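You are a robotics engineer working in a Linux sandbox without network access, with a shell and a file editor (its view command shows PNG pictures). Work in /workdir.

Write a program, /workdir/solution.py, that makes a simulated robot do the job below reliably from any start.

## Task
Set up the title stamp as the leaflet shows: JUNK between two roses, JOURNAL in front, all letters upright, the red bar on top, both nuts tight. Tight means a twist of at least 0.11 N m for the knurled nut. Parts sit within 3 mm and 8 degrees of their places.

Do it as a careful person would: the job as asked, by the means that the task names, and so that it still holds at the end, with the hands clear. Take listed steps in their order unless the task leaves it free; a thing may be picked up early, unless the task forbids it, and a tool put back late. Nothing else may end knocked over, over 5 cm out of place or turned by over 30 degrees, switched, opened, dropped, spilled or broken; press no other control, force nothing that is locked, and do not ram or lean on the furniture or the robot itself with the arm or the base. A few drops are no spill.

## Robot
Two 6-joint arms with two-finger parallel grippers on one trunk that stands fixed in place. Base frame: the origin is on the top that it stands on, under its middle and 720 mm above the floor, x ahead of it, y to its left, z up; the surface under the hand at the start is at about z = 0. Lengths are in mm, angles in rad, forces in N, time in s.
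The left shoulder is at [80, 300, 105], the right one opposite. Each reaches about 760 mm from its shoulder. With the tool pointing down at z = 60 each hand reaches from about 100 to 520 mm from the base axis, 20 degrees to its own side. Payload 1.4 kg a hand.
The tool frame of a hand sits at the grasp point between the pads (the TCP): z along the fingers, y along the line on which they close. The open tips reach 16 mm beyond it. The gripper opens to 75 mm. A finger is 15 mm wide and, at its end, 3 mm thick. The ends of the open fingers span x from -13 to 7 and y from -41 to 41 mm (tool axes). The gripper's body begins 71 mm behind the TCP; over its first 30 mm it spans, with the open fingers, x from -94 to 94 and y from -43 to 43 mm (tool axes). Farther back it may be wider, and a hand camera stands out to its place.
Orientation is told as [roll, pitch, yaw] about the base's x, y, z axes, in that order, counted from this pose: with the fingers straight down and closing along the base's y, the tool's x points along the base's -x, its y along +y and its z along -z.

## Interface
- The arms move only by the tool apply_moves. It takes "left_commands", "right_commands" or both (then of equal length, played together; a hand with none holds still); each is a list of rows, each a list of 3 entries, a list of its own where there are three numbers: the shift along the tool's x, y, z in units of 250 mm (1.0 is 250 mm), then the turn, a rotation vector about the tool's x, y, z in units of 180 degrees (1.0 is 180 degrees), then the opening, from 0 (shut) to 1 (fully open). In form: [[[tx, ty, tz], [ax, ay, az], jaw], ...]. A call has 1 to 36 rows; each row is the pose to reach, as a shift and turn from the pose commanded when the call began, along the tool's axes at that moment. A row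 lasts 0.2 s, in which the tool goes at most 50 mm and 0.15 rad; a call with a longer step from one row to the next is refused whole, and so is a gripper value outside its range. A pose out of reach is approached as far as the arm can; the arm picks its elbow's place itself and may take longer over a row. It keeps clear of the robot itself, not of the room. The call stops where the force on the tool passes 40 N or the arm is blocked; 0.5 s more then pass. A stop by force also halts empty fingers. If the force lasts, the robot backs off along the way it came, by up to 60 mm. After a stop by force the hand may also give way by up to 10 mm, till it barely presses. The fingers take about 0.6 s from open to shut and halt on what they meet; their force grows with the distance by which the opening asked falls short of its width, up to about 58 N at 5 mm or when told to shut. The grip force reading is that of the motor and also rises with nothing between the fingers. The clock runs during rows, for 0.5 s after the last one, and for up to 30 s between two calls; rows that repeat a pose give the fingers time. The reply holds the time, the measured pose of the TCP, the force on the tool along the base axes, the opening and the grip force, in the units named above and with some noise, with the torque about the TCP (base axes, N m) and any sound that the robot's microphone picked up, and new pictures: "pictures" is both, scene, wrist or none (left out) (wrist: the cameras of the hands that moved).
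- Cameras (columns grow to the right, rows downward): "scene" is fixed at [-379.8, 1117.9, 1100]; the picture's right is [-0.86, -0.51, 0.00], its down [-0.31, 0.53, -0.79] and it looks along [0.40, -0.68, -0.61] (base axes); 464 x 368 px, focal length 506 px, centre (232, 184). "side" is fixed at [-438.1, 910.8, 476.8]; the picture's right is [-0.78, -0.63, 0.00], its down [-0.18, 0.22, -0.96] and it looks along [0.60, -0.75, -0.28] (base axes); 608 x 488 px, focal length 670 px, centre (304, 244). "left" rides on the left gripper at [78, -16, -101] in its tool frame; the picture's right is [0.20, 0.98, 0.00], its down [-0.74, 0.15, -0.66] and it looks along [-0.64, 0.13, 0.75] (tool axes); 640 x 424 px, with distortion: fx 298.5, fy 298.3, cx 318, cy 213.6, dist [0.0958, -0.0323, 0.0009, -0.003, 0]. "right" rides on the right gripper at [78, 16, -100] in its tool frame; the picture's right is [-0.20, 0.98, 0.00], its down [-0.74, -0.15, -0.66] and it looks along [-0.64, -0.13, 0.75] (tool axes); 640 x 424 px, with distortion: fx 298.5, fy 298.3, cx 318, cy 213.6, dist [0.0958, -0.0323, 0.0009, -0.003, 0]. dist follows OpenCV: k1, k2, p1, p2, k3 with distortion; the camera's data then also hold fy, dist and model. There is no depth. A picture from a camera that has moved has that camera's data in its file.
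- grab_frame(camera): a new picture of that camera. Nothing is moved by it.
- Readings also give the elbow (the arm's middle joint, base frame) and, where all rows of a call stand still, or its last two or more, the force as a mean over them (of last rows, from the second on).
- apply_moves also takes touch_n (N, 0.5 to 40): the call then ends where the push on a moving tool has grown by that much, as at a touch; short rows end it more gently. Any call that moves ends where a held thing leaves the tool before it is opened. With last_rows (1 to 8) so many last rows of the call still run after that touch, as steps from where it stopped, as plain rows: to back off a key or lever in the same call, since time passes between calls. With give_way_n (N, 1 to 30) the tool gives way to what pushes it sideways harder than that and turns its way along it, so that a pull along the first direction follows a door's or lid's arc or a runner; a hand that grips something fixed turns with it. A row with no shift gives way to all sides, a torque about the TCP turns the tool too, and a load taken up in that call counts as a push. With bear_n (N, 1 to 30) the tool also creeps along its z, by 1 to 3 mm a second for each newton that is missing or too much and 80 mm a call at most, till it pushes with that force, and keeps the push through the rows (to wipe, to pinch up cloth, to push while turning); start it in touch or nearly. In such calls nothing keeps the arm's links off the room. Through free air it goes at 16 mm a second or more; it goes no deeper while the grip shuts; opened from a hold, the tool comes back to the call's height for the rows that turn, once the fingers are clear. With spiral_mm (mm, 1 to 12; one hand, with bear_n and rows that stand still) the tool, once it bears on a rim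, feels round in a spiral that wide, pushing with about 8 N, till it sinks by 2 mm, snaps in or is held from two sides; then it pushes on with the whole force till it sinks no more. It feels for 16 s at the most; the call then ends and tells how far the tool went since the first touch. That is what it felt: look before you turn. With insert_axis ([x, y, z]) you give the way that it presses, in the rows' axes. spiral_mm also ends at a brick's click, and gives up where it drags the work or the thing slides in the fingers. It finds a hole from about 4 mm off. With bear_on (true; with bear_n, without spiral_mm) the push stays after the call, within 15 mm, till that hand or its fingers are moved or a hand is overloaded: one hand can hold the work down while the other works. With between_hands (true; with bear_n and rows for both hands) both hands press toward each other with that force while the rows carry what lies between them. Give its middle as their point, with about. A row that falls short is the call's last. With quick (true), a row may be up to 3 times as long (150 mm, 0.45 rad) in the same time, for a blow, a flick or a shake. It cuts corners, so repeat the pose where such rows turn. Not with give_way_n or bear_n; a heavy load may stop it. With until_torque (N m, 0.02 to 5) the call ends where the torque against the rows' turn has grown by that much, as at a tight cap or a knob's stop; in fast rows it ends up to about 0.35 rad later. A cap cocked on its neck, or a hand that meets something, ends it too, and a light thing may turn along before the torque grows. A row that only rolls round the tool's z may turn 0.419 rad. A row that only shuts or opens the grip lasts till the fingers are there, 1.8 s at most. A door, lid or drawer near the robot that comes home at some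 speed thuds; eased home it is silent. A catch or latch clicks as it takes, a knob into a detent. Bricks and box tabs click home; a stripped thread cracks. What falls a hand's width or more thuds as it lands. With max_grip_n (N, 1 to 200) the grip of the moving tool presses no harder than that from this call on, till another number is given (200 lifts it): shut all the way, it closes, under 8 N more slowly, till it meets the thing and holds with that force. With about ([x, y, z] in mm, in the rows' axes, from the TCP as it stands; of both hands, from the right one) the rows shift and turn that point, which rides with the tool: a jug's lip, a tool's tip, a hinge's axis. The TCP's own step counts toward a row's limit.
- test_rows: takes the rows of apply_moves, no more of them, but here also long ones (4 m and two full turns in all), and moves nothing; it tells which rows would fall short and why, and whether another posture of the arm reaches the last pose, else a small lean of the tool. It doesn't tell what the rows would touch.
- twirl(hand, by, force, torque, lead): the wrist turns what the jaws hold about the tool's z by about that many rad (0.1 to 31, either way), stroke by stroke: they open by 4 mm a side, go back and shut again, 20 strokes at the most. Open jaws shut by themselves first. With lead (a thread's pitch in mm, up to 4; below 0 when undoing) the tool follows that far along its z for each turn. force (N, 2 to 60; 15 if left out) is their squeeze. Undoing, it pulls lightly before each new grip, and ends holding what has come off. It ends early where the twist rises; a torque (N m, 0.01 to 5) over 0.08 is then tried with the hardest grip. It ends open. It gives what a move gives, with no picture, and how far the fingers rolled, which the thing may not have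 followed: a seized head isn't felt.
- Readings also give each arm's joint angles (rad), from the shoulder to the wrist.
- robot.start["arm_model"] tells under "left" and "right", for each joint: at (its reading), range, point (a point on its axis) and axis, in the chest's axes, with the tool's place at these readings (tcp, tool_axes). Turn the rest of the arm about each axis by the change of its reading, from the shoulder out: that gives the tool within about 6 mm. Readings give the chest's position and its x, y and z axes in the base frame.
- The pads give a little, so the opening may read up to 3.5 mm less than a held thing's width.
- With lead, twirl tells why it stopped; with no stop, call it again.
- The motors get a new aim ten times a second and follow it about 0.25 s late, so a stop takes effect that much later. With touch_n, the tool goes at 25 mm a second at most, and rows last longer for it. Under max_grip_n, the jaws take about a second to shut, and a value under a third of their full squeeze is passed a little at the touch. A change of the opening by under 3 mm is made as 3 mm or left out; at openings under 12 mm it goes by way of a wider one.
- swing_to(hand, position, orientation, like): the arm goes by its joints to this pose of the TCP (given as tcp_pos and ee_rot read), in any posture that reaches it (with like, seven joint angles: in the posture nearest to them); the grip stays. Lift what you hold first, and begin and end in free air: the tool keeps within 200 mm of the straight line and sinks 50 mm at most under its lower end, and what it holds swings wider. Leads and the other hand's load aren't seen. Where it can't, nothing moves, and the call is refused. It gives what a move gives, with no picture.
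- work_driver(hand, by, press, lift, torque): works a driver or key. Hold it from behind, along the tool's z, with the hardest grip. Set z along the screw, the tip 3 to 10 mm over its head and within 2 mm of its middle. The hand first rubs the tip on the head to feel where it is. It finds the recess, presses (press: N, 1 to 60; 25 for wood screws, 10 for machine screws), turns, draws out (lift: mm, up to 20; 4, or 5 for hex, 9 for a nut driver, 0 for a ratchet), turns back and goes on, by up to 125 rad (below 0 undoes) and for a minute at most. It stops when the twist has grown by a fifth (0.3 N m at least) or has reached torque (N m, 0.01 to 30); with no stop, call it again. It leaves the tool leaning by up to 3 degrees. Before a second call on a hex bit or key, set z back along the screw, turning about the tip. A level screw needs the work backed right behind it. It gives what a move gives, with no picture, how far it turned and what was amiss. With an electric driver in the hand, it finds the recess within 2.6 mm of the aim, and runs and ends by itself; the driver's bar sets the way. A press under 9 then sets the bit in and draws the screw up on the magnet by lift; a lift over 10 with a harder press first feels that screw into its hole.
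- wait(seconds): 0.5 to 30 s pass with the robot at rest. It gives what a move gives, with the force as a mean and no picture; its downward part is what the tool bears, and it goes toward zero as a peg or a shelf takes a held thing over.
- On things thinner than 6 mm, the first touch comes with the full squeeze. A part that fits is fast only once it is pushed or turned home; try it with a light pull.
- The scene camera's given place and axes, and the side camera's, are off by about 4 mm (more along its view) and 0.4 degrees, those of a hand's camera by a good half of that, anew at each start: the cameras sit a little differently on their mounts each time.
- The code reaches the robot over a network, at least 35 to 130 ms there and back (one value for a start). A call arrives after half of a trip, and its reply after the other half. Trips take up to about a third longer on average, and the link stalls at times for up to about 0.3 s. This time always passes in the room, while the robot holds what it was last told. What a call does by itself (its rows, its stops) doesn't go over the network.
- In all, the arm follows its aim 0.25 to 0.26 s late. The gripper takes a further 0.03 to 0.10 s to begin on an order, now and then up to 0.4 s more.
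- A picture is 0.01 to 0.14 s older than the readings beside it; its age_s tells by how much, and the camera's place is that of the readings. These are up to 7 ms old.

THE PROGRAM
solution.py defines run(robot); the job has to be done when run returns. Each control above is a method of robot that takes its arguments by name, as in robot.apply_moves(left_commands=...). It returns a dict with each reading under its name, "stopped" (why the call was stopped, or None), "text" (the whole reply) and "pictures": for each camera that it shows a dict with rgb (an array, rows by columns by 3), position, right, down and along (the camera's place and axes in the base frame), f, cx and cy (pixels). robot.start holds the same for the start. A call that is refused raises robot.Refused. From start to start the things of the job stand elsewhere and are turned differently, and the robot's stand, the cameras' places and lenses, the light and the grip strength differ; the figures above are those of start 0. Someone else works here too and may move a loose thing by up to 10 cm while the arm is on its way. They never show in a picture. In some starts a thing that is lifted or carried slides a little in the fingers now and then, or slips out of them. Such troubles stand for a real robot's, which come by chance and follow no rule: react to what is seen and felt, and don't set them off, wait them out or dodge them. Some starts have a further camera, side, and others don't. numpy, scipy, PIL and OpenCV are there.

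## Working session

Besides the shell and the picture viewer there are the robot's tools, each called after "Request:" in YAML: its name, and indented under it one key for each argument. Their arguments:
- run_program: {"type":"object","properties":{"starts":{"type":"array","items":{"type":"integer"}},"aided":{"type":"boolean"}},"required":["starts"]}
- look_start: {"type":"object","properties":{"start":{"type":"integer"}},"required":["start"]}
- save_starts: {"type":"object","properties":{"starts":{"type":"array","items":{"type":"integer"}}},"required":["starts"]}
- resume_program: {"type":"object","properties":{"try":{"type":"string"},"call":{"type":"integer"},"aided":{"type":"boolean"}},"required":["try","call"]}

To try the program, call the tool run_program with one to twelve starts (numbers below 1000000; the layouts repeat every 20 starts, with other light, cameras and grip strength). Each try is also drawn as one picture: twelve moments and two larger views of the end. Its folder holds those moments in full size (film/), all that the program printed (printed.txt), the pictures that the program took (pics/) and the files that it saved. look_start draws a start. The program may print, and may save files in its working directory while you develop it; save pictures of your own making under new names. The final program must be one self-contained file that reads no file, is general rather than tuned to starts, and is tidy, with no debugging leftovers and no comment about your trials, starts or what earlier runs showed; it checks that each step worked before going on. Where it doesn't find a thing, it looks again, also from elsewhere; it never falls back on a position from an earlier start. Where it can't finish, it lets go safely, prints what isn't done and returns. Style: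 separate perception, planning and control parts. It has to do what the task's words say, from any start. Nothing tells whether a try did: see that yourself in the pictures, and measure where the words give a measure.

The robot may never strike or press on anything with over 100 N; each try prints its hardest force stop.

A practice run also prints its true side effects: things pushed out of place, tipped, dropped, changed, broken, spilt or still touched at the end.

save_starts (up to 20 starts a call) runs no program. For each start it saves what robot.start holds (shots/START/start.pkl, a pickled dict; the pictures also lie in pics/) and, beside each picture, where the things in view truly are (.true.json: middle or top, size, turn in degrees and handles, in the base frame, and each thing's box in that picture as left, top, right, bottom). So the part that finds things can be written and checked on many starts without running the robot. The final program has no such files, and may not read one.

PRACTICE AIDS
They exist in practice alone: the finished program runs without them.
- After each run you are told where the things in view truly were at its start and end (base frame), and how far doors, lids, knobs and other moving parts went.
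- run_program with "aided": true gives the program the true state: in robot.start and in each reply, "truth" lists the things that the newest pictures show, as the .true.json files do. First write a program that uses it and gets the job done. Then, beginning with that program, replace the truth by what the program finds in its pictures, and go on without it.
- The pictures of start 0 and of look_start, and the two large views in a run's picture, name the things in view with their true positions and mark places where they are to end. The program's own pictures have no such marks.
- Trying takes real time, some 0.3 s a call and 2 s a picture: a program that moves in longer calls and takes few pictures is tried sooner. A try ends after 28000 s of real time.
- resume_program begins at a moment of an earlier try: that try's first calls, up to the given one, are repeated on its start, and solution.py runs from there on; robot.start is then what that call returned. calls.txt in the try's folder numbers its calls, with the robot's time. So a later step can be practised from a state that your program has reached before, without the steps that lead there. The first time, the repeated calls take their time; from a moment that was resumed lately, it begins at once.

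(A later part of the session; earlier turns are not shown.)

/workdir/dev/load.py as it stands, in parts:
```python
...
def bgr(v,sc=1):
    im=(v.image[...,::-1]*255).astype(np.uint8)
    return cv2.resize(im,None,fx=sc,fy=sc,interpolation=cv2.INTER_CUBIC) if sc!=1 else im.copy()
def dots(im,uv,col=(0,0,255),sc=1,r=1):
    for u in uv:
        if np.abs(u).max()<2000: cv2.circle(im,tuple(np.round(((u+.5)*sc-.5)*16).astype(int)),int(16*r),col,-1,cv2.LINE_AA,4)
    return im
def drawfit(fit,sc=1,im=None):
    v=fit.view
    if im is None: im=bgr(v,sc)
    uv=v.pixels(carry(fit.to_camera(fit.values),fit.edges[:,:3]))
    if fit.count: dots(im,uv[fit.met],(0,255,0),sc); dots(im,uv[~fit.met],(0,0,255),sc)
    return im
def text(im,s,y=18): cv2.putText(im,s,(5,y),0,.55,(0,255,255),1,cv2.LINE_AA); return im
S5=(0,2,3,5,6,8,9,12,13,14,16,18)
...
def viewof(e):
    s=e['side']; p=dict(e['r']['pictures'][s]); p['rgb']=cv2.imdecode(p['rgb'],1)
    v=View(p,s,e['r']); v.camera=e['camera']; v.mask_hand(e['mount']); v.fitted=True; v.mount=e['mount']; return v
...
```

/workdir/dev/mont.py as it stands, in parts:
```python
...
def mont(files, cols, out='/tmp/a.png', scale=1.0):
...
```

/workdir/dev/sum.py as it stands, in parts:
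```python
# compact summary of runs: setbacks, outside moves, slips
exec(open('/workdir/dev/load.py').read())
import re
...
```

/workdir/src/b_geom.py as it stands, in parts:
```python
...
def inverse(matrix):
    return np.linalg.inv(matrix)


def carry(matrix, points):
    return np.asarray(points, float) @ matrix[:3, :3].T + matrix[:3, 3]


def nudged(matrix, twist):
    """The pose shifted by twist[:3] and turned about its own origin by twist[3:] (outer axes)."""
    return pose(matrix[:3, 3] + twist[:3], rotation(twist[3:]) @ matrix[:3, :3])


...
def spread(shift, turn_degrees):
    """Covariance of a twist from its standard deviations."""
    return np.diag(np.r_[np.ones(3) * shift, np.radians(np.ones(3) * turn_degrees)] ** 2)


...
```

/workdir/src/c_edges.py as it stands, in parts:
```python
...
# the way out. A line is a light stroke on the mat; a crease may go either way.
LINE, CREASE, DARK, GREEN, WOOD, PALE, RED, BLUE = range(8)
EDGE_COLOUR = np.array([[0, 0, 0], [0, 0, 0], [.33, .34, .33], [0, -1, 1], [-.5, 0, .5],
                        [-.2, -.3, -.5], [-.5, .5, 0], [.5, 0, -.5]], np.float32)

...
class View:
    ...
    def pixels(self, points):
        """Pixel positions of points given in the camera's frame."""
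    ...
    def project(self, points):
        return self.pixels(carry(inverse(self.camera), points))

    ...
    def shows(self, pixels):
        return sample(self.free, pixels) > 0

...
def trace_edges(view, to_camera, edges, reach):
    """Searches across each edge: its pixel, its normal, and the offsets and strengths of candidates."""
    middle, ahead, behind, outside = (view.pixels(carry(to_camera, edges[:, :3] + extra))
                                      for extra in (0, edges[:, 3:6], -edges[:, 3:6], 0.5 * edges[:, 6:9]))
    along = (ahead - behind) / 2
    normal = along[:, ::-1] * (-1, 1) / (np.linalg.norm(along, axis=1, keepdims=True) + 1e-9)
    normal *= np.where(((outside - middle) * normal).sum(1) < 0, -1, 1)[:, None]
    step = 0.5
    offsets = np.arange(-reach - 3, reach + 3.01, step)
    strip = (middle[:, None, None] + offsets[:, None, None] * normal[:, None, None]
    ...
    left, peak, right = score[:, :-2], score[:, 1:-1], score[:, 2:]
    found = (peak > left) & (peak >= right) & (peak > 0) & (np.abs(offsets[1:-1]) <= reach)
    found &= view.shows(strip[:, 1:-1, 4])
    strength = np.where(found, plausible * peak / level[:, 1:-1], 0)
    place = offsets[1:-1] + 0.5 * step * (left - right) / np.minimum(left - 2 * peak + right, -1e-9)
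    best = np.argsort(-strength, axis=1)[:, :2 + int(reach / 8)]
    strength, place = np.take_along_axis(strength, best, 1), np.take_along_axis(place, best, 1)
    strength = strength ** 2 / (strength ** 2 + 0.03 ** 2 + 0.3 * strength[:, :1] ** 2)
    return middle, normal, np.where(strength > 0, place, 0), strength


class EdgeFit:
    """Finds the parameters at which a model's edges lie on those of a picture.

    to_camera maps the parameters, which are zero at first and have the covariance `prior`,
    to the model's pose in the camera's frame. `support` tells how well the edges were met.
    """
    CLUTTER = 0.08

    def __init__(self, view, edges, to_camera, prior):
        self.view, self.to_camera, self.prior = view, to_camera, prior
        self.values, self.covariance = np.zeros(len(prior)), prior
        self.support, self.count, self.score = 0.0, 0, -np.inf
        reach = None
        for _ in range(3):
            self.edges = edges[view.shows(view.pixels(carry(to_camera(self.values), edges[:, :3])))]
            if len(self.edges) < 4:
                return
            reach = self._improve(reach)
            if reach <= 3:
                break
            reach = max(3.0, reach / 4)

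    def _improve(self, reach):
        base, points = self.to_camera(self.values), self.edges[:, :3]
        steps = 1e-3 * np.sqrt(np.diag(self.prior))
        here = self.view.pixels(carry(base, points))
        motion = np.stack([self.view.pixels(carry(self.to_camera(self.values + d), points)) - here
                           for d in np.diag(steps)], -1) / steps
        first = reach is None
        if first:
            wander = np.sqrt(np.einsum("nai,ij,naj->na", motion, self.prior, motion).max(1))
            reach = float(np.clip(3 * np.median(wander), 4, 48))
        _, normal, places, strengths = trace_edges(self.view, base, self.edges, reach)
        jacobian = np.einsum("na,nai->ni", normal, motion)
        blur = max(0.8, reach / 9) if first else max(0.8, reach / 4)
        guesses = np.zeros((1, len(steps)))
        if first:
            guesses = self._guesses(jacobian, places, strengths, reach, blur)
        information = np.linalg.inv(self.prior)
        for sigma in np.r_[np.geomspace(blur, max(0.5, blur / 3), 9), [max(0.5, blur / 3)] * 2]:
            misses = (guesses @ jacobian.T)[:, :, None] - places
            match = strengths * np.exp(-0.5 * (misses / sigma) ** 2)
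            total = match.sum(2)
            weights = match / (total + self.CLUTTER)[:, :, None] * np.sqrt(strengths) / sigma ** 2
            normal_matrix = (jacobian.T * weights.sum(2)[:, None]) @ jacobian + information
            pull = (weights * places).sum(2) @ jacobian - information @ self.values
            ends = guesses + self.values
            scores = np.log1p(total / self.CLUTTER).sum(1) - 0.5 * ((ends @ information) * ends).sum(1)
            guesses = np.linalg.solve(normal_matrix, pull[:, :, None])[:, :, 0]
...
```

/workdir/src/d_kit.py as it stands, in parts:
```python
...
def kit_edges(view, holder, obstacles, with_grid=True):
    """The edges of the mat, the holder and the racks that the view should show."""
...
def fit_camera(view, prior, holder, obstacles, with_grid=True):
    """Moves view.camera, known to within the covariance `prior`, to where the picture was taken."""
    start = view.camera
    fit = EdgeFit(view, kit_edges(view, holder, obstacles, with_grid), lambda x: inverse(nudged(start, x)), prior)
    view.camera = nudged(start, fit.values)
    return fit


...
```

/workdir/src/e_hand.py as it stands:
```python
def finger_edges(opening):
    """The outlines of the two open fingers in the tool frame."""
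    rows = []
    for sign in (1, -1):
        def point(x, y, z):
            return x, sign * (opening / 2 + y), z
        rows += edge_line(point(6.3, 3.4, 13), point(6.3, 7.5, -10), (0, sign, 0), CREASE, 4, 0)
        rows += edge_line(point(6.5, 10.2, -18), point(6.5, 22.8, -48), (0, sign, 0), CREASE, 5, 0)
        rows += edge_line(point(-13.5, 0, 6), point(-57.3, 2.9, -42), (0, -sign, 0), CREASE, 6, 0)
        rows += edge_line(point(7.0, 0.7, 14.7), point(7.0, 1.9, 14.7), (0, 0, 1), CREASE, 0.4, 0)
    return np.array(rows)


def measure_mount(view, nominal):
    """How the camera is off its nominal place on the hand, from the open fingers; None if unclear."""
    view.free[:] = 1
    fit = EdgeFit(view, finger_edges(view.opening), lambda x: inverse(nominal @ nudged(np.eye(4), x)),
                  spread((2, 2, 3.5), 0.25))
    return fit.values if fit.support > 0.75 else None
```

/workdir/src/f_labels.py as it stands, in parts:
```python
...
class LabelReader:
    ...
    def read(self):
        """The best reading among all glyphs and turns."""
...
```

Request:
resume_program:
  try: "016_start3"
  call: 197
  aided: true

```text
start 3: the program ran to its end; ended at 470 s after 42 calls; force stops 0; side effects: none; picture: runs/017_start3/film.png
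truly, at the start (base frame, mm): rose stamp middle [310.0, 225.0, 27.0], turned -90.0 degrees; letter j stamp middle [250.0, 225.0, 27.0], turned -90.0 degrees; letter u stamp middle [250.0, -365.0, 27.0], turned 0.0 degrees; letter n stamp middle [250.0, 125.0, 27.0], turned 0.0 degrees; letter k stamp middle [310.0, -365.0, 27.0], turned -90.0 degrees; rose stamp middle [250.0, -265.0, 27.0], turned -180.0 degrees; letter j stamp middle [250.0, -315.0, 27.0], turned -90.0 degrees; letter o stamp middle [250.0, 175.0, 27.0], turned -90.0 degrees; letter u stamp middle [310.0, 75.0, 27.0], turned -180.0 degrees; letter r stamp middle [310.0, -215.0, 27.0], turned -90.0 degrees; letter n stamp middle [310.0, 175.0, 27.0], turned 0.0 degrees; letter a stamp middle [250.0, 75.0, 27.0], turned -90.0 degrees; letter l stamp middle [310.0, -265.0, 27.0], turned -90.0 degrees; pressure bar middle [385.0, -70.0, 31.0], turned -90.0 degrees; knurled nut middle [380.0, 86.0, 12.0], turned -90.0 degrees; knurled nut middle [380.0, -226.0, 12.0], turned -90.0 degrees
truly, at the end (base frame, mm): rose stamp middle [310.0, 225.0, 27.0], turned -90.0 degrees; letter j stamp middle [254.0, -13.0, 27.0], turned -90.0 degrees; letter u stamp middle [250.0, -365.0, 27.0], turned -1.0 degrees; letter n stamp middle [190.0, 31.0, 13.0], turned -46.0 degrees; letter k stamp middle [296.0, -99.0, 27.0], turned -89.0 degrees; rose stamp middle [301.0, -242.0, 22.0], turned -108.0 degrees; letter j stamp middle [296.0, -42.0, 27.0], turned -90.0 degrees; letter o stamp middle [254.0, -32.0, 27.0], turned -90.0 degrees; letter u stamp middle [254.0, -51.0, 27.0], turned -90.0 degrees; letter r stamp middle [336.0, -223.0, 19.0], turned 0.0 degrees; letter n stamp middle [296.0, -80.0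, 27.0], turned -90.0 degrees; letter a stamp middle [260.0, -82.0, 29.0], turned 159.0 degrees; letter l stamp middle [309.0, -266.0, 27.0], turned -90.0 degrees; pressure bar middle [352.0, -72.0, 20.0], turned -89.0 degrees; knurled nut middle [377.0, 80.0, 12.0], turned -92.0 degrees; knurled nut middle [275.0, -153.0, 54.0], turned 65.0 degrees
[([275.0, -152.0, 54.0], -93.0, 180)]
[([275.0, -153.0, 54.0], -101.0, 180)]
[([275.0, -153.0, 54.0], -107.0, 180)]
[([274.0, -153.0, 54.0], -114.0, 180)]
[([275.0, -153.0, 54.0], -132.0, 180)]
```

```bash
cd /workdir; cp -r src /tmp/src_bak3; python3 - <<'E'
s=open('src/c_edges.py').read()
a=s.index('class EdgeFit:'); b=s.index('        blur = max(0.8, reach / 9)')
s=s[:a]+'''class EdgeFit:
    """Finds the parameters at which a model's edges lie on those of one or more pictures.

    sights: for each picture its view, the edges that it should show, and the transform from a
    common frame to its camera's. place maps the parameters, which are zero at first and have the
    covariance `prior`, to the model's pose in that frame. `support` tells how well the edges were met.
    """
    CLUTTER = 0.08

    def __init__(self, sights, place, prior):
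        self.place, self.prior = place, prior
        self.values, self.covariance = np.zeros(len(prior)), prior
        self.support, self.count, self.score = 0.0, 0, -np.inf
        reach = None
        for _ in range(3):
            self.sights = [(view, edges[view.shows(view.pixels(carry(link @ place(self.values), edges[:, :3])))], link)
                           for view, edges, link in sights]
            self.edges = np.concatenate([edges for _, edges, _ in self.sights])
            if len(self.edges) < 3:
                return
            reach = self._improve(reach)
            if reach <= 3:
                break
            reach = max(3.0, reach / 4)

    def _pixels(self, values):
        place = self.place(values)
        return np.concatenate([view.pixels(carry(link @ place, edges[:, :3])) for view, edges, link in self.sights])

    def _improve(self, reach):
        steps, here = 1e-3 * np.sqrt(np.diag(self.prior)), self._pixels(self.values)
        motion = np.stack([self._pixels(self.values + d) - here for d in np.diag(steps)], -1) / steps
        first = reach is None
        if first:
            wander = np.sqrt(np.einsum("nai,ij,naj->na", motion, self.prior, motion).max(1))
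            reach = float(np.clip(3 * np.median(wander), 4, 48))
        traces = [trace_edges(view, link @ self.place(self.values), edges, reach)
                  for view, edges, link in self.sights if len(edges)]
        normal, places, strengths = map(np.concatenate, zip(*traces))
        jacobian = np.einsum("na,nai->ni", normal, motion)
'''+s[b:]
s=s.replace('"""Searches across each edge: its pixel, its normal, and the offsets and strengths of candidates."""','"""Searches across each edge: its normal in the picture, and the offsets and strengths of candidates."""')
s=s.replace("return middle, normal, np.where","return normal, np.where")
s=s.replace('''LINE, CREASE, DARK, GREEN, WOOD, PALE, RED, BLUE = range(8)
EDGE_COLOUR = np.array([[0, 0, 0], [0, 0, 0], [.33, .34, .33], [0, -1, 1], [-.5, 0, .5],
                        [-.2, -.3, -.5], [-.5, .5, 0], [.5, 0, -.5]], np.float32)''','''LINE, CREASE, DARK, GREEN, WOOD, LIGHT, RED, BLUE = range(8)
EDGE_COLOUR = np.array([[0, 0, 0], [0, 0, 0], [.33, .34, .33], [0, -1, 1], [-.5, 0, .5],
                        [0, -1, 0], [-.5, .5, 0], [.5, 0, -.5]], np.float32)''')
open('src/c_edges.py','w').write(s)
s=open('src/d_kit.py').read()
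s=s.replace("    fit = EdgeFit(view, kit_edges(view, holder, obstacles, with_grid), lambda x: inverse(nudged(start, x)), prior)","    sight = view, kit_edges(view, holder, obstacles, with_grid), np.eye(4)\n    fit = EdgeFit([sight], lambda x: inverse(nudged(start, x)), prior)")
open('src/d_kit.py','w').write(s)
s=open('src/e_hand.py').read()
s=s.replace('''    fit = EdgeFit(view, finger_edges(view.opening), lambda x: inverse(nominal @ nudged(np.eye(4), x)),
                  spread((2, 2, 3.5), 0.25))''','''    sight = view, finger_edges(view.opening), np.eye(4)
    fit = EdgeFit([sight], lambda x: inverse(nominal @ nudged(np.eye(4), x)), spread((2, 2, 3.5), 0.25))''')
open('src/e_hand.py','w').write(s)
s=open('dev/load.py').read()
a=s.index('def drawfit'); b=s.index('def text')
s=s[:a]+'''def drawfit(fit,sc=1,im=None,k=0):
    v,ed,link=fit.sights[k]; i0=sum(len(x[1]) for x in fit.sights[:k])
    if im is None: im=bgr(v,sc)
    uv=v.pixels(carry(link@fit.place(fit.values),ed[:,:3]))
    if fit.count: m=fit.met[i0:i0+len(ed)]; dots(im,uv[m],(0,255,0),sc); dots(im,uv[~m],(0,0,255),sc)
    return im
def crop(im,u,h,sc=1):
    u=((np.clip(u,0,(640,424))+.5)*sc).astype(int); h=int(h*sc); return cv2.copyMakeBorder(im,h,h,h,h,0)[u[1]:u[1]+2*h,u[0]:u[0]+2*h].copy()
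'''+s[b:]
open('dev/load.py','w').write(s)
E
grep -n PALE src/*.py; cat > /tmp/b3.py <<'E'
exec(open('/workdir/dev/load.py').read())
cases=pickle.load(open('/tmp/drops.pkl','rb')); ims=[]
for i in (0,10,26,38,58,14,25,69):
    c=cases[i]; v=viewof(c['E'][0]); l=np.log(v.image+0.03); u=l[...,0]-l[...,1]; w=l[...,1]-l[...,2]
    red=np.clip((u-0.5*w-0.2)/0.3,0,1); brass=np.clip((w-0.55)/0.3,0,1); warm=np.clip((u+w+0.1)/0.4,0,1)
    cue=(np.dstack([warm*0.6,brass,red])*255).astype(np.uint8); p=v.project(c['c'])
    ims+= [crop(bgr(v),p,90),crop(cue,p,90)]
mont(ims,8)
E
python3 /tmp/b3.py
```

```text
(no output)
```

```bash
cd /workdir; wc -l src/*; cat src/a_head.py src/b_geom.py src/c_edges.py
```

```text
   50 src/a_head.py
  156 src/b_geom.py
  226 src/c_edges.py
  198 src/d_kit.py
   21 src/e_hand.py
  170 src/f_labels.py
  218 src/g_things.py
   57 src/m_scene.py
  210 src/n_plan.py
  160 src/p_arm.py
  226 src/q_skills.py
   97 src/z_run.py
 1789 total
"""Sets up the title stamp: thirteen stamps, the pressure bar and two knurled nuts.

The motors' readings are too rough for this work, so every wrist picture is fitted to a drawing
of the kit. That gives the hand's true pose in the kit frame, whose origin lies under the
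holder's middle, with x away from the robot, y along the rows to the left and z up.
Lengths are in mm, angles in rad, and poses are 4 x 4 matrices.
"""
import copy
import functools
import itertools

import cv2
import numpy as np
from scipy import ndimage
from scipy.spatial.transform import Rotation

# ======================================================================================
# The kit and the hand
# ======================================================================================

MAT_Z = 6.0
MAT_X, MAT_Y = (-95.0, 165.0), (-390.0, 390.0)
GRID_X, GRID_Y = np.arange(-84.9, 160, 20), np.arange(-379.9, 381, 20)
HOLDER_HALF, HOLDER_Z = (38.0, 95.0), 22.0
POCKET_HALF, PITCH, ROW_X = 8.4, 19.0, 21.0
STUD_Y, SHOULDER_R, SHOULDER_Z, THREAD_R, STUD_Z = 82.0, 6.5, 48.0, 3.0, 64.5
RACK_HALF, RACK_Z = (14.0, 90.0), 15.0
RACKS = [(x, y) for x in (-25.0, 35.0) for y in (220.0, -220.0)]
SLOTS = [(x, y + step) for x, y in RACKS for step in (-75, -25, 25, 75)]
STAMP_HALF, STAMP_LENGTH = 7.0, 42.0
LABEL_Z = MAT_Z + STAMP_LENGTH
BAR_HALF, BAR_THICK, BAR_HOLE_R, BAR_RESTING_Z = (17.0, 95.0), 5.0, 3.4, 19.0
KNOB_R, NECK_R, KNOB_Z = 11.0, 7.0, (14.0, 29.0)        # heights above the bar's top
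NUT_R, NUT_HOLE_R, NUT_HEIGHT, KNURL_HEIGHT = 12.0, 3.1, 11.0, 8.0
PILOT, LEAD = 5.0, 1.0      # how far a nut slides onto its stud before the thread takes; the thread's pitch
BAR_SEATED_Z = SHOULDER_Z + BAR_THICK
# The cleats round the holder and the bar's stands: middle, half sizes and top.
BLOCKS = ([(x, y, (4, 15), 17) for x in (43, -43) for y in (73, -73)] + [(0, y, (20, 4), 17) for y in (100, -100)]
          + [(110, y, (14, 4), 14) for y in (50, -50)])

BACK_ROW, FRONT_ROW = "*JUNK*", "JOURNAL"      # from the left; * is a rose
POCKETS = [(glyph, x, ((len(row) - 1) / 2 - i) * PITCH)
           for row, x in ((BACK_ROW, ROW_X), (FRONT_ROW, -ROW_X)) for i, glyph in enumerate(row)]

SIDES = {"left": 1, "right": -1}
FULL_OPENING = 75.0
# A finger in the tool frame: its side toward the camera, and at each z its far side and thickness.
FINGER_NEAR = 6.5
FINGER = [(16.0, -5.0, 3.0), (10.0, -10.0, 4.0), (-12.0, -30.0, 7.8), (-48.0, -63.0, 23.0), (-62.0, -75.0, 30.0)]

# ======================================================================================
# Geometry
# ======================================================================================

TOOL_DOWN = np.diag([-1.0, 1.0, -1.0])


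def rotation(vector):
    return cv2.Rodrigues(np.array(vector, float))[0]


def turn_of(matrix):
    return Rotation.from_matrix(matrix[:3, :3]).as_rotvec()


def pose(place=(0, 0, 0), axes=None):
    result = np.eye(4)
    result[:3, 3] = place
    if axes is not None:
        result[:3, :3] = axes
    return result


def turned(vector):
    return pose(axes=rotation(vector))


def level_pose(x, y, z, yaw=0.0):
    return pose((x, y, z), rotation((0, 0, yaw)))


def inverse(matrix):
    return np.linalg.inv(matrix)


def carry(matrix, points):
    return np.asarray(points, float) @ matrix[:3, :3].T + matrix[:3, 3]


def nudged(matrix, twist):
    """The pose shifted by twist[:3] and turned about its own origin by twist[3:] (outer axes)."""
    return pose(matrix[:3, 3] + twist[:3], rotation(twist[3:]) @ matrix[:3, :3])


def raised(matrix, height):
    return pose((0, 0, height)) @ matrix


def tool_pose(x, y, z, yaw=0.0, lean=0.0):
    """The hand pointing down, its camera looking along `yaw`, with the fingertips leant that way."""
    return pose((x, y, z), rotation((0, 0, yaw)) @ rotation((0, -lean, 0)) @ TOOL_DOWN)


def twist_to(start, goal):
    return np.r_[goal[:3, 3] - start[:3, 3], turn_of(goal[:3, :3] @ start[:3, :3].T)]


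def yaw_of(matrix):
    return np.arctan2(matrix[1, 0] - matrix[0, 1], matrix[0, 0] + matrix[1, 1])


def tilt_of(matrix):
    return np.arccos(min(1.0, abs(matrix[2, 2])))


def wrapped(angle, period=2 * np.pi):
    return (angle + period / 2) % period - period / 2


def spread(shift, turn_degrees):
    """Covariance of a twist from its standard deviations."""
    return np.diag(np.r_[np.ones(3) * shift, np.radians(np.ones(3) * turn_degrees)] ** 2)


class Box:
    """A solid block: the pose of its middle and its half sizes."""

    def __init__(self, middle, half):
        self.middle, self.half = middle, np.array(half, float)
        reach = np.abs(middle[:3, :3]) @ self.half
        self.low, self.high = middle[:3, 3] - reach, middle[:3, 3] + reach
        self.top = self.high[2]

    @classmethod
    def standing(cls, x, y, half, top, bottom=0.0):
        return cls(pose((x, y, (top + bottom) / 2)), (*half, (top - bottom) / 2))

    def hides(self, eye, points):
        """Which of the points lie behind the block as seen from the eye."""
        local = inverse(self.middle)
        start = carry(local, eye)
        rays = carry(local, points) - start + 1e-9
        one, other = (-self.half - start) / rays, (self.half - start) / rays
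        enter, leave = np.minimum(one, other).max(-1), np.maximum(one, other).min(-1)
        return (enter < leave) & (leave > 0) & ((1 - enter) * np.linalg.norm(rays, axis=-1) > 1.0)

    def distance(self, points):
        """How far the points lie outside the block; negative inside."""
        beyond = np.abs(carry(inverse(self.middle), points)) - self.half
        return np.linalg.norm(np.maximum(beyond, 0), axis=-1) + np.minimum(beyond.max(-1), 0)

    def points(self, spacing=6.0):
        """A grid of points that fills the block."""
        steps = [np.linspace(-half, half, int(2 * half / spacing) + 2) for half in self.half]
        return carry(self.middle, list(itertools.product(*steps)))


class Kinematics:
    """Forward and inverse kinematics of one arm, from the model that the robot gives."""

    def __init__(self, start, side):
        model = start["arm_model"][side]
        self.joints = [i for i, axis in enumerate(model["axis"]) if np.linalg.norm(axis) > 0.5]
        chest = pose(start["chest position"], np.transpose(start["chest axes"]))
        self.rest = np.array(model["at"])[self.joints]
        self.limits = np.array(model["range"])[self.joints]
        self.points = carry(chest, np.array(model["point"])[self.joints])
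        axes = np.array(model["axis"])[self.joints] @ chest[:3, :3].T
        self.axes = axes / np.linalg.norm(axes, axis=1, keepdims=True)
        tool_axes = Rotation.from_matrix(np.transpose(model["tool_axes"])).as_matrix()
        self.tool = chest @ pose(model["tcp"], tool_axes)

    def chain(self, angles):
        """The tool's pose, and each joint's axis and a point on it."""
        link, axes, points = np.eye(4), [], []
        for axis, point, angle in zip(self.axes, self.points, angles - self.rest):
            axes.append(link[:3, :3] @ axis)
            points.append(carry(link, point))
            turn = rotation(axis * angle)
            link = link @ pose(point - turn @ point, turn)
        return link @ self.tool, np.array(axes), np.array(points)

    def forward(self, angles):
        return self.chain(angles)[0]

    def solve(self, goal):
        """Joint angles for a pose, whatever their limits; None if the arm is too short."""
        bearing = np.arctan2(*(goal[:2, 3] - self.points[0, :2])[::-1])
        angles = self.rest.copy()
        angles[0] = bearing * self.axes[0, 2]
        angles[5] = wrapped(yaw_of(goal[:3, :3] @ TOOL_DOWN) - bearing) * np.sign(self.axes[5, 2])
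        weight = np.array([1, 1, 1, 200, 200, 200.0])
        for _ in range(25):
            tool, axes, points = self.chain(angles)
            error = twist_to(tool, goal) * weight
            if np.linalg.norm(error) < 0.02:
                return angles
            jacobian = np.c_[np.cross(axes, tool[:3, 3] - points), axes].T * weight[:, None]
            step = np.linalg.solve(jacobian.T @ jacobian + np.eye(6), jacobian.T @ error)
            angles = angles + step * min(1.0, 0.4 / np.abs(step).max())
        return None

    def margin(self, angles):
        return min((angles - self.limits[:, 0]).min(), (self.limits[:, 1] - angles).min())


# ======================================================================================
# Perception: pictures and edge fitting
# ======================================================================================

# Kinds of edge, named after what lies inside: how the logarithms of red, green and blue change on
# the way out. A line is a light stroke on the mat; a crease may go either way.
LINE, CREASE, DARK, GREEN, WOOD, LIGHT, RED, BLUE = range(8)
EDGE_COLOUR = np.array([[0, 0, 0], [0, 0, 0], [.33, .34, .33], [0, -1, 1], [-.5, 0, .5],
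                        [0, -1, 0], [-.5, .5, 0], [.5, 0, -.5]], np.float32)


def sample(image, pixels):
    """Bilinear samples of an image at an array of pixel positions."""
    count = pixels.size // 2
    grid = np.zeros((count // 512 + 1, 512, 2), np.float32)
    grid.reshape(-1, 2)[:count] = pixels.reshape(-1, 2)
    values = cv2.remap(image, grid, None, cv2.INTER_LINEAR, borderMode=cv2.BORDER_REPLICATE)
    return values.reshape((-1,) + image.shape[2:])[:count].reshape(pixels.shape[:-1] + image.shape[2:])


class View:
    """One picture of a wrist camera. `read` is its pose by the motors, `camera` that in the kit frame."""

    def __init__(self, picture, side, reply):
        self.side, self.opening = side, reply[side + "_width"]
        self.angles = np.array(reply[side + "_joint angles"])
        self.image = picture["rgb"].astype(np.float32) / 255
        self.focal = np.array([picture["f"], picture.get("fy", picture["f"])])
        self.centre = np.array([picture["cx"], picture["cy"]])
        self.distortion = np.array(picture.get("dist", np.zeros(5)), float)
        axes = np.transpose([picture["right"], picture["down"], picture["along"]])
        self.read = pose(picture["position"], Rotation.from_matrix(axes).as_matrix())
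        self.camera = self.read
        self.free = np.ones(self.image.shape[:2], np.uint8)
        self.fitted = False

    def pixels(self, points):
        """Pixel positions of points given in the camera's frame."""
        depth = np.maximum(points[..., 2], 1.0)
        x, y = points[..., 0] / depth, points[..., 1] / depth
        k1, k2, p1, p2, k3 = self.distortion
        r2 = np.minimum(x * x + y * y, 2.2)
        gain = 1 + r2 * (k1 + r2 * (k2 + r2 * k3))
        bent = np.stack([x * gain + 2 * p1 * x * y + p2 * (r2 + 2 * x * x),
                         y * gain + 2 * p2 * x * y + p1 * (r2 + 2 * y * y)], -1)
        return bent * self.focal + self.centre

    def project(self, points):
        return self.pixels(carry(inverse(self.camera), points))

    def mask_hand(self, mount):
        """Marks the pixels that the hand itself covers; mount is the camera's pose in the tool frame."""
        self.free[:] = 1
        self.free[335:] = 0
        for sign in (1, -1):
            for upper, lower in zip(FINGER, FINGER[1:]):
                corners = [(x, sign * (self.opening / 2 + y), z) for z, far, thick in (upper, lower)
                           for x, y in ((FINGER_NEAR, 0), (FINGER_NEAR, thick), (far, 0), (far, thick / 2))]
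                outline = np.round(self.pixels(carry(inverse(mount), corners))).astype(np.int32)
                cv2.fillConvexPoly(self.free, cv2.convexHull(outline), 0)
        self.free = cv2.erode(self.free, np.ones((5, 5)), borderValue=0)

    def shows(self, pixels):
        return sample(self.free, pixels) > 0

    def sees(self, points, obstacles=()):
        """Which points of the kit frame are in plain sight."""
        points = np.asarray(points, float)
        seen = self.shows(self.project(points))
        for box in obstacles:
            seen &= ~box.hides(self.camera[:3, 3], points)
        return seen


def edge_line(start, end, outward, kind, piece=8.0, trim=1.5):
    """A straight edge as rows of: middle, half span, outward direction, kind."""
    start, end = np.array(start, float), np.array(end, float)
    length = np.linalg.norm(end - start)
    count = max(1, round((length - 2 * trim) / piece))
    along, half = (end - start) / length, (length - 2 * trim) / count / 2
    return [[*(start + along * (trim + (2 * i + 1) * half)), *(along * half), *outward, kind]
            for i in range(count)]


def edge_rectangle(x, y, z, half, kind, piece=8.0, trim=1.5):
    rows, (a, b) = [], half
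    for sign in (1, -1):
        rows += edge_line((x + sign * a, y - b, z), (x + sign * a, y + b, z), (sign, 0, 0), kind, piece, trim)
        rows += edge_line((x - a, y + sign * b, z), (x + a, y + sign * b, z), (0, sign, 0), kind, piece, trim)
    return rows


def edge_circle(x, y, z, radius, kind, count=16):
    angles = np.arange(count) * 2 * np.pi / count
    return [[x + radius * c, y + radius * s, z, -0.12 * radius * s, 0.12 * radius * c, 0, c, s, 0, kind]
            for c, s in zip(np.cos(angles), np.sin(angles))]


def moved_edges(edges, place):
    axes = place[:3, :3].T
    return np.c_[carry(place, edges[:, :3]), edges[:, 3:6] @ axes, edges[:, 6:9] @ axes, edges[:, 9]]


def facing(edges, eye):
    """Which edges belong to a side that is turned to the eye."""
    return ((eye - edges[:, :3]) * edges[:, 6:9]).sum(1) > 0


def slab_edges(top, depth, eye):
    """The edges of a flat part, from the outline of its top: toward the eye, the side shows too."""
    top = np.array(top)
    near = facing(top, eye)
    foot = top[near] - np.r_[0, 0, depth, np.zeros(7)]
    top[near, 9] = CREASE
    return np.r_[top, foot]


def trace_edges(view, to_camera, edges, reach):
    """Searches across each edge: its normal in the picture, and the offsets and strengths of candidates."""
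    middle, ahead, behind, outside = (view.pixels(carry(to_camera, edges[:, :3] + extra))
                                      for extra in (0, edges[:, 3:6], -edges[:, 3:6], 0.5 * edges[:, 6:9]))
    along = (ahead - behind) / 2
    normal = along[:, ::-1] * (-1, 1) / (np.linalg.norm(along, axis=1, keepdims=True) + 1e-9)
    normal *= np.where(((outside - middle) * normal).sum(1) < 0, -1, 1)[:, None]
    step = 0.5
    offsets = np.arange(-reach - 3, reach + 3.01, step)
    strip = (middle[:, None, None] + offsets[:, None, None] * normal[:, None, None]
             + np.linspace(-0.9, 0.9, 9)[:, None] * along[:, None, None])
    profile = sample(view.image, strip).mean(2)
    level = ndimage.gaussian_filter1d(profile.mean(2), 2.0 / step, axis=1) + 0.06
    kinds = edges[:, 9].astype(int)
    grey = profile.mean(2)
    ridge = 4 * (-ndimage.gaussian_filter1d(grey, 1.0 / step, axis=1, order=2) / step
                 - np.abs(ndimage.gaussian_filter1d(grey, 2.0 / step, axis=1, order=1))) / step
    slope = np.sqrt((ndimage.gaussian_filter1d(profile, 0.7 / step, axis=1, order=1) ** 2).mean(2)) / step
    score = np.where(kinds[:, None] == LINE, ridge, slope)
    tint = np.einsum("nmc,nc->nm", np.log(profile + 0.04), EDGE_COLOUR[kinds])
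    change = ndimage.gaussian_filter1d(tint, 1.0 / step, axis=1, order=1)[:, 1:-1] / step
    plausible = np.where(kinds[:, None] <= CREASE, 1, np.clip(change / 0.015, 0, 1))
    left, peak, right = score[:, :-2], score[:, 1:-1], score[:, 2:]
    found = (peak > left) & (peak >= right) & (peak > 0) & (np.abs(offsets[1:-1]) <= reach)
    found &= view.shows(strip[:, 1:-1, 4])
    strength = np.where(found, plausible * peak / level[:, 1:-1], 0)
    place = offsets[1:-1] + 0.5 * step * (left - right) / np.minimum(left - 2 * peak + right, -1e-9)
    best = np.argsort(-strength, axis=1)[:, :2 + int(reach / 8)]
    strength, place = np.take_along_axis(strength, best, 1), np.take_along_axis(place, best, 1)
    strength = strength ** 2 / (strength ** 2 + 0.03 ** 2 + 0.3 * strength[:, :1] ** 2)
    return normal, np.where(strength > 0, place, 0), strength


class EdgeFit:
    """Finds the parameters at which a model's edges lie on those of one or more pictures.

    sights: for each picture its view, the edges that it should show, and the transform from a
    common frame to its camera's. place maps the parameters, which are zero at first and have the
    covariance `prior`, to the model's pose in that frame. `support` tells how well the edges were met.
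    """
    CLUTTER = 0.08

    def __init__(self, sights, place, prior):
        self.place, self.prior = place, prior
        self.values, self.covariance = np.zeros(len(prior)), prior
        self.support, self.count, self.score = 0.0, 0, -np.inf
        reach = None
        for _ in range(3):
            self.sights = [(view, edges[view.shows(view.pixels(carry(link @ place(self.values), edges[:, :3])))], link)
                           for view, edges, link in sights]
            self.edges = np.concatenate([edges for _, edges, _ in self.sights])
            if len(self.edges) < 3:
                return
            reach = self._improve(reach)
            if reach <= 3:
                break
            reach = max(3.0, reach / 4)

    def _pixels(self, values):
        place = self.place(values)
        return np.concatenate([view.pixels(carry(link @ place, edges[:, :3])) for view, edges, link in self.sights])

    def _improve(self, reach):
        steps, here = 1e-3 * np.sqrt(np.diag(self.prior)), self._pixels(self.values)
        motion = np.stack([self._pixels(self.values + d) - here for d in np.diag(steps)], -1) / steps
        first = reach is None
        if first:
            wander = np.sqrt(np.einsum("nai,ij,naj->na", motion, self.prior, motion).max(1))
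            reach = float(np.clip(3 * np.median(wander), 4, 48))
        traces = [trace_edges(view, link @ self.place(self.values), edges, reach)
                  for view, edges, link in self.sights if len(edges)]
        normal, places, strengths = map(np.concatenate, zip(*traces))
        jacobian = np.einsum("na,nai->ni", normal, motion)
        blur = max(0.8, reach / 9) if first else max(0.8, reach / 4)
        guesses = np.zeros((1, len(steps)))
        if first:
            guesses = self._guesses(jacobian, places, strengths, reach, blur)
        information = np.linalg.inv(self.prior)
        for sigma in np.r_[np.geomspace(blur, max(0.5, blur / 3), 9), [max(0.5, blur / 3)] * 2]:
            misses = (guesses @ jacobian.T)[:, :, None] - places
            match = strengths * np.exp(-0.5 * (misses / sigma) ** 2)
            total = match.sum(2)
            weights = match / (total + self.CLUTTER)[:, :, None] * np.sqrt(strengths) / sigma ** 2
            normal_matrix = (jacobian.T * weights.sum(2)[:, None]) @ jacobian + information
            pull = (weights * places).sum(2) @ jacobian - information @ self.values
            ends = guesses + self.values
            scores = np.log1p(total / self.CLUTTER).sum(1) - 0.5 * ((ends @ information) * ends).sum(1)
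            guesses = np.linalg.solve(normal_matrix, pull[:, :, None])[:, :, 0]
        best = scores.argmax()
        self.values = self.values + guesses[best]
        self.covariance = np.linalg.inv(normal_matrix[best])
        self.met = total[best] > 0.2
        self.support, self.count, self.score = self.met.mean(), int(self.met.sum()), scores[best]
        return reach

    def _guesses(self, jacobian, places, strengths, reach, blur):
        """The most promising of many draws from the prior."""
        offsets = np.arange(-reach, reach + 0.1, 0.5)
        bumps = strengths[:, None] * np.exp(-0.5 * ((offsets[:, None] - places[:, None]) / (1.3 * blur)) ** 2)
        table = np.pad(np.log1p(bumps.max(2) / (3 * self.CLUTTER)), ((0, 0), (1, 1))).astype(np.float32)
        draws = np.random.default_rng(0).standard_normal((int(250 * reach), len(self.prior)))
        draws[0] = 0
        guesses = draws @ np.linalg.cholesky(self.prior).T
        some = np.arange(0, len(table), 1 + len(table) // 350)
        columns = np.clip((guesses @ jacobian[some].T + reach) * 2 + 1.5, 0, table.shape[1] - 1).astype(int)
        scores = table[some, columns].sum(1) - 0.25 * (draws ** 2).sum(1)
        return guesses[np.argsort(-scores)[:int(6 + reach)]]
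```

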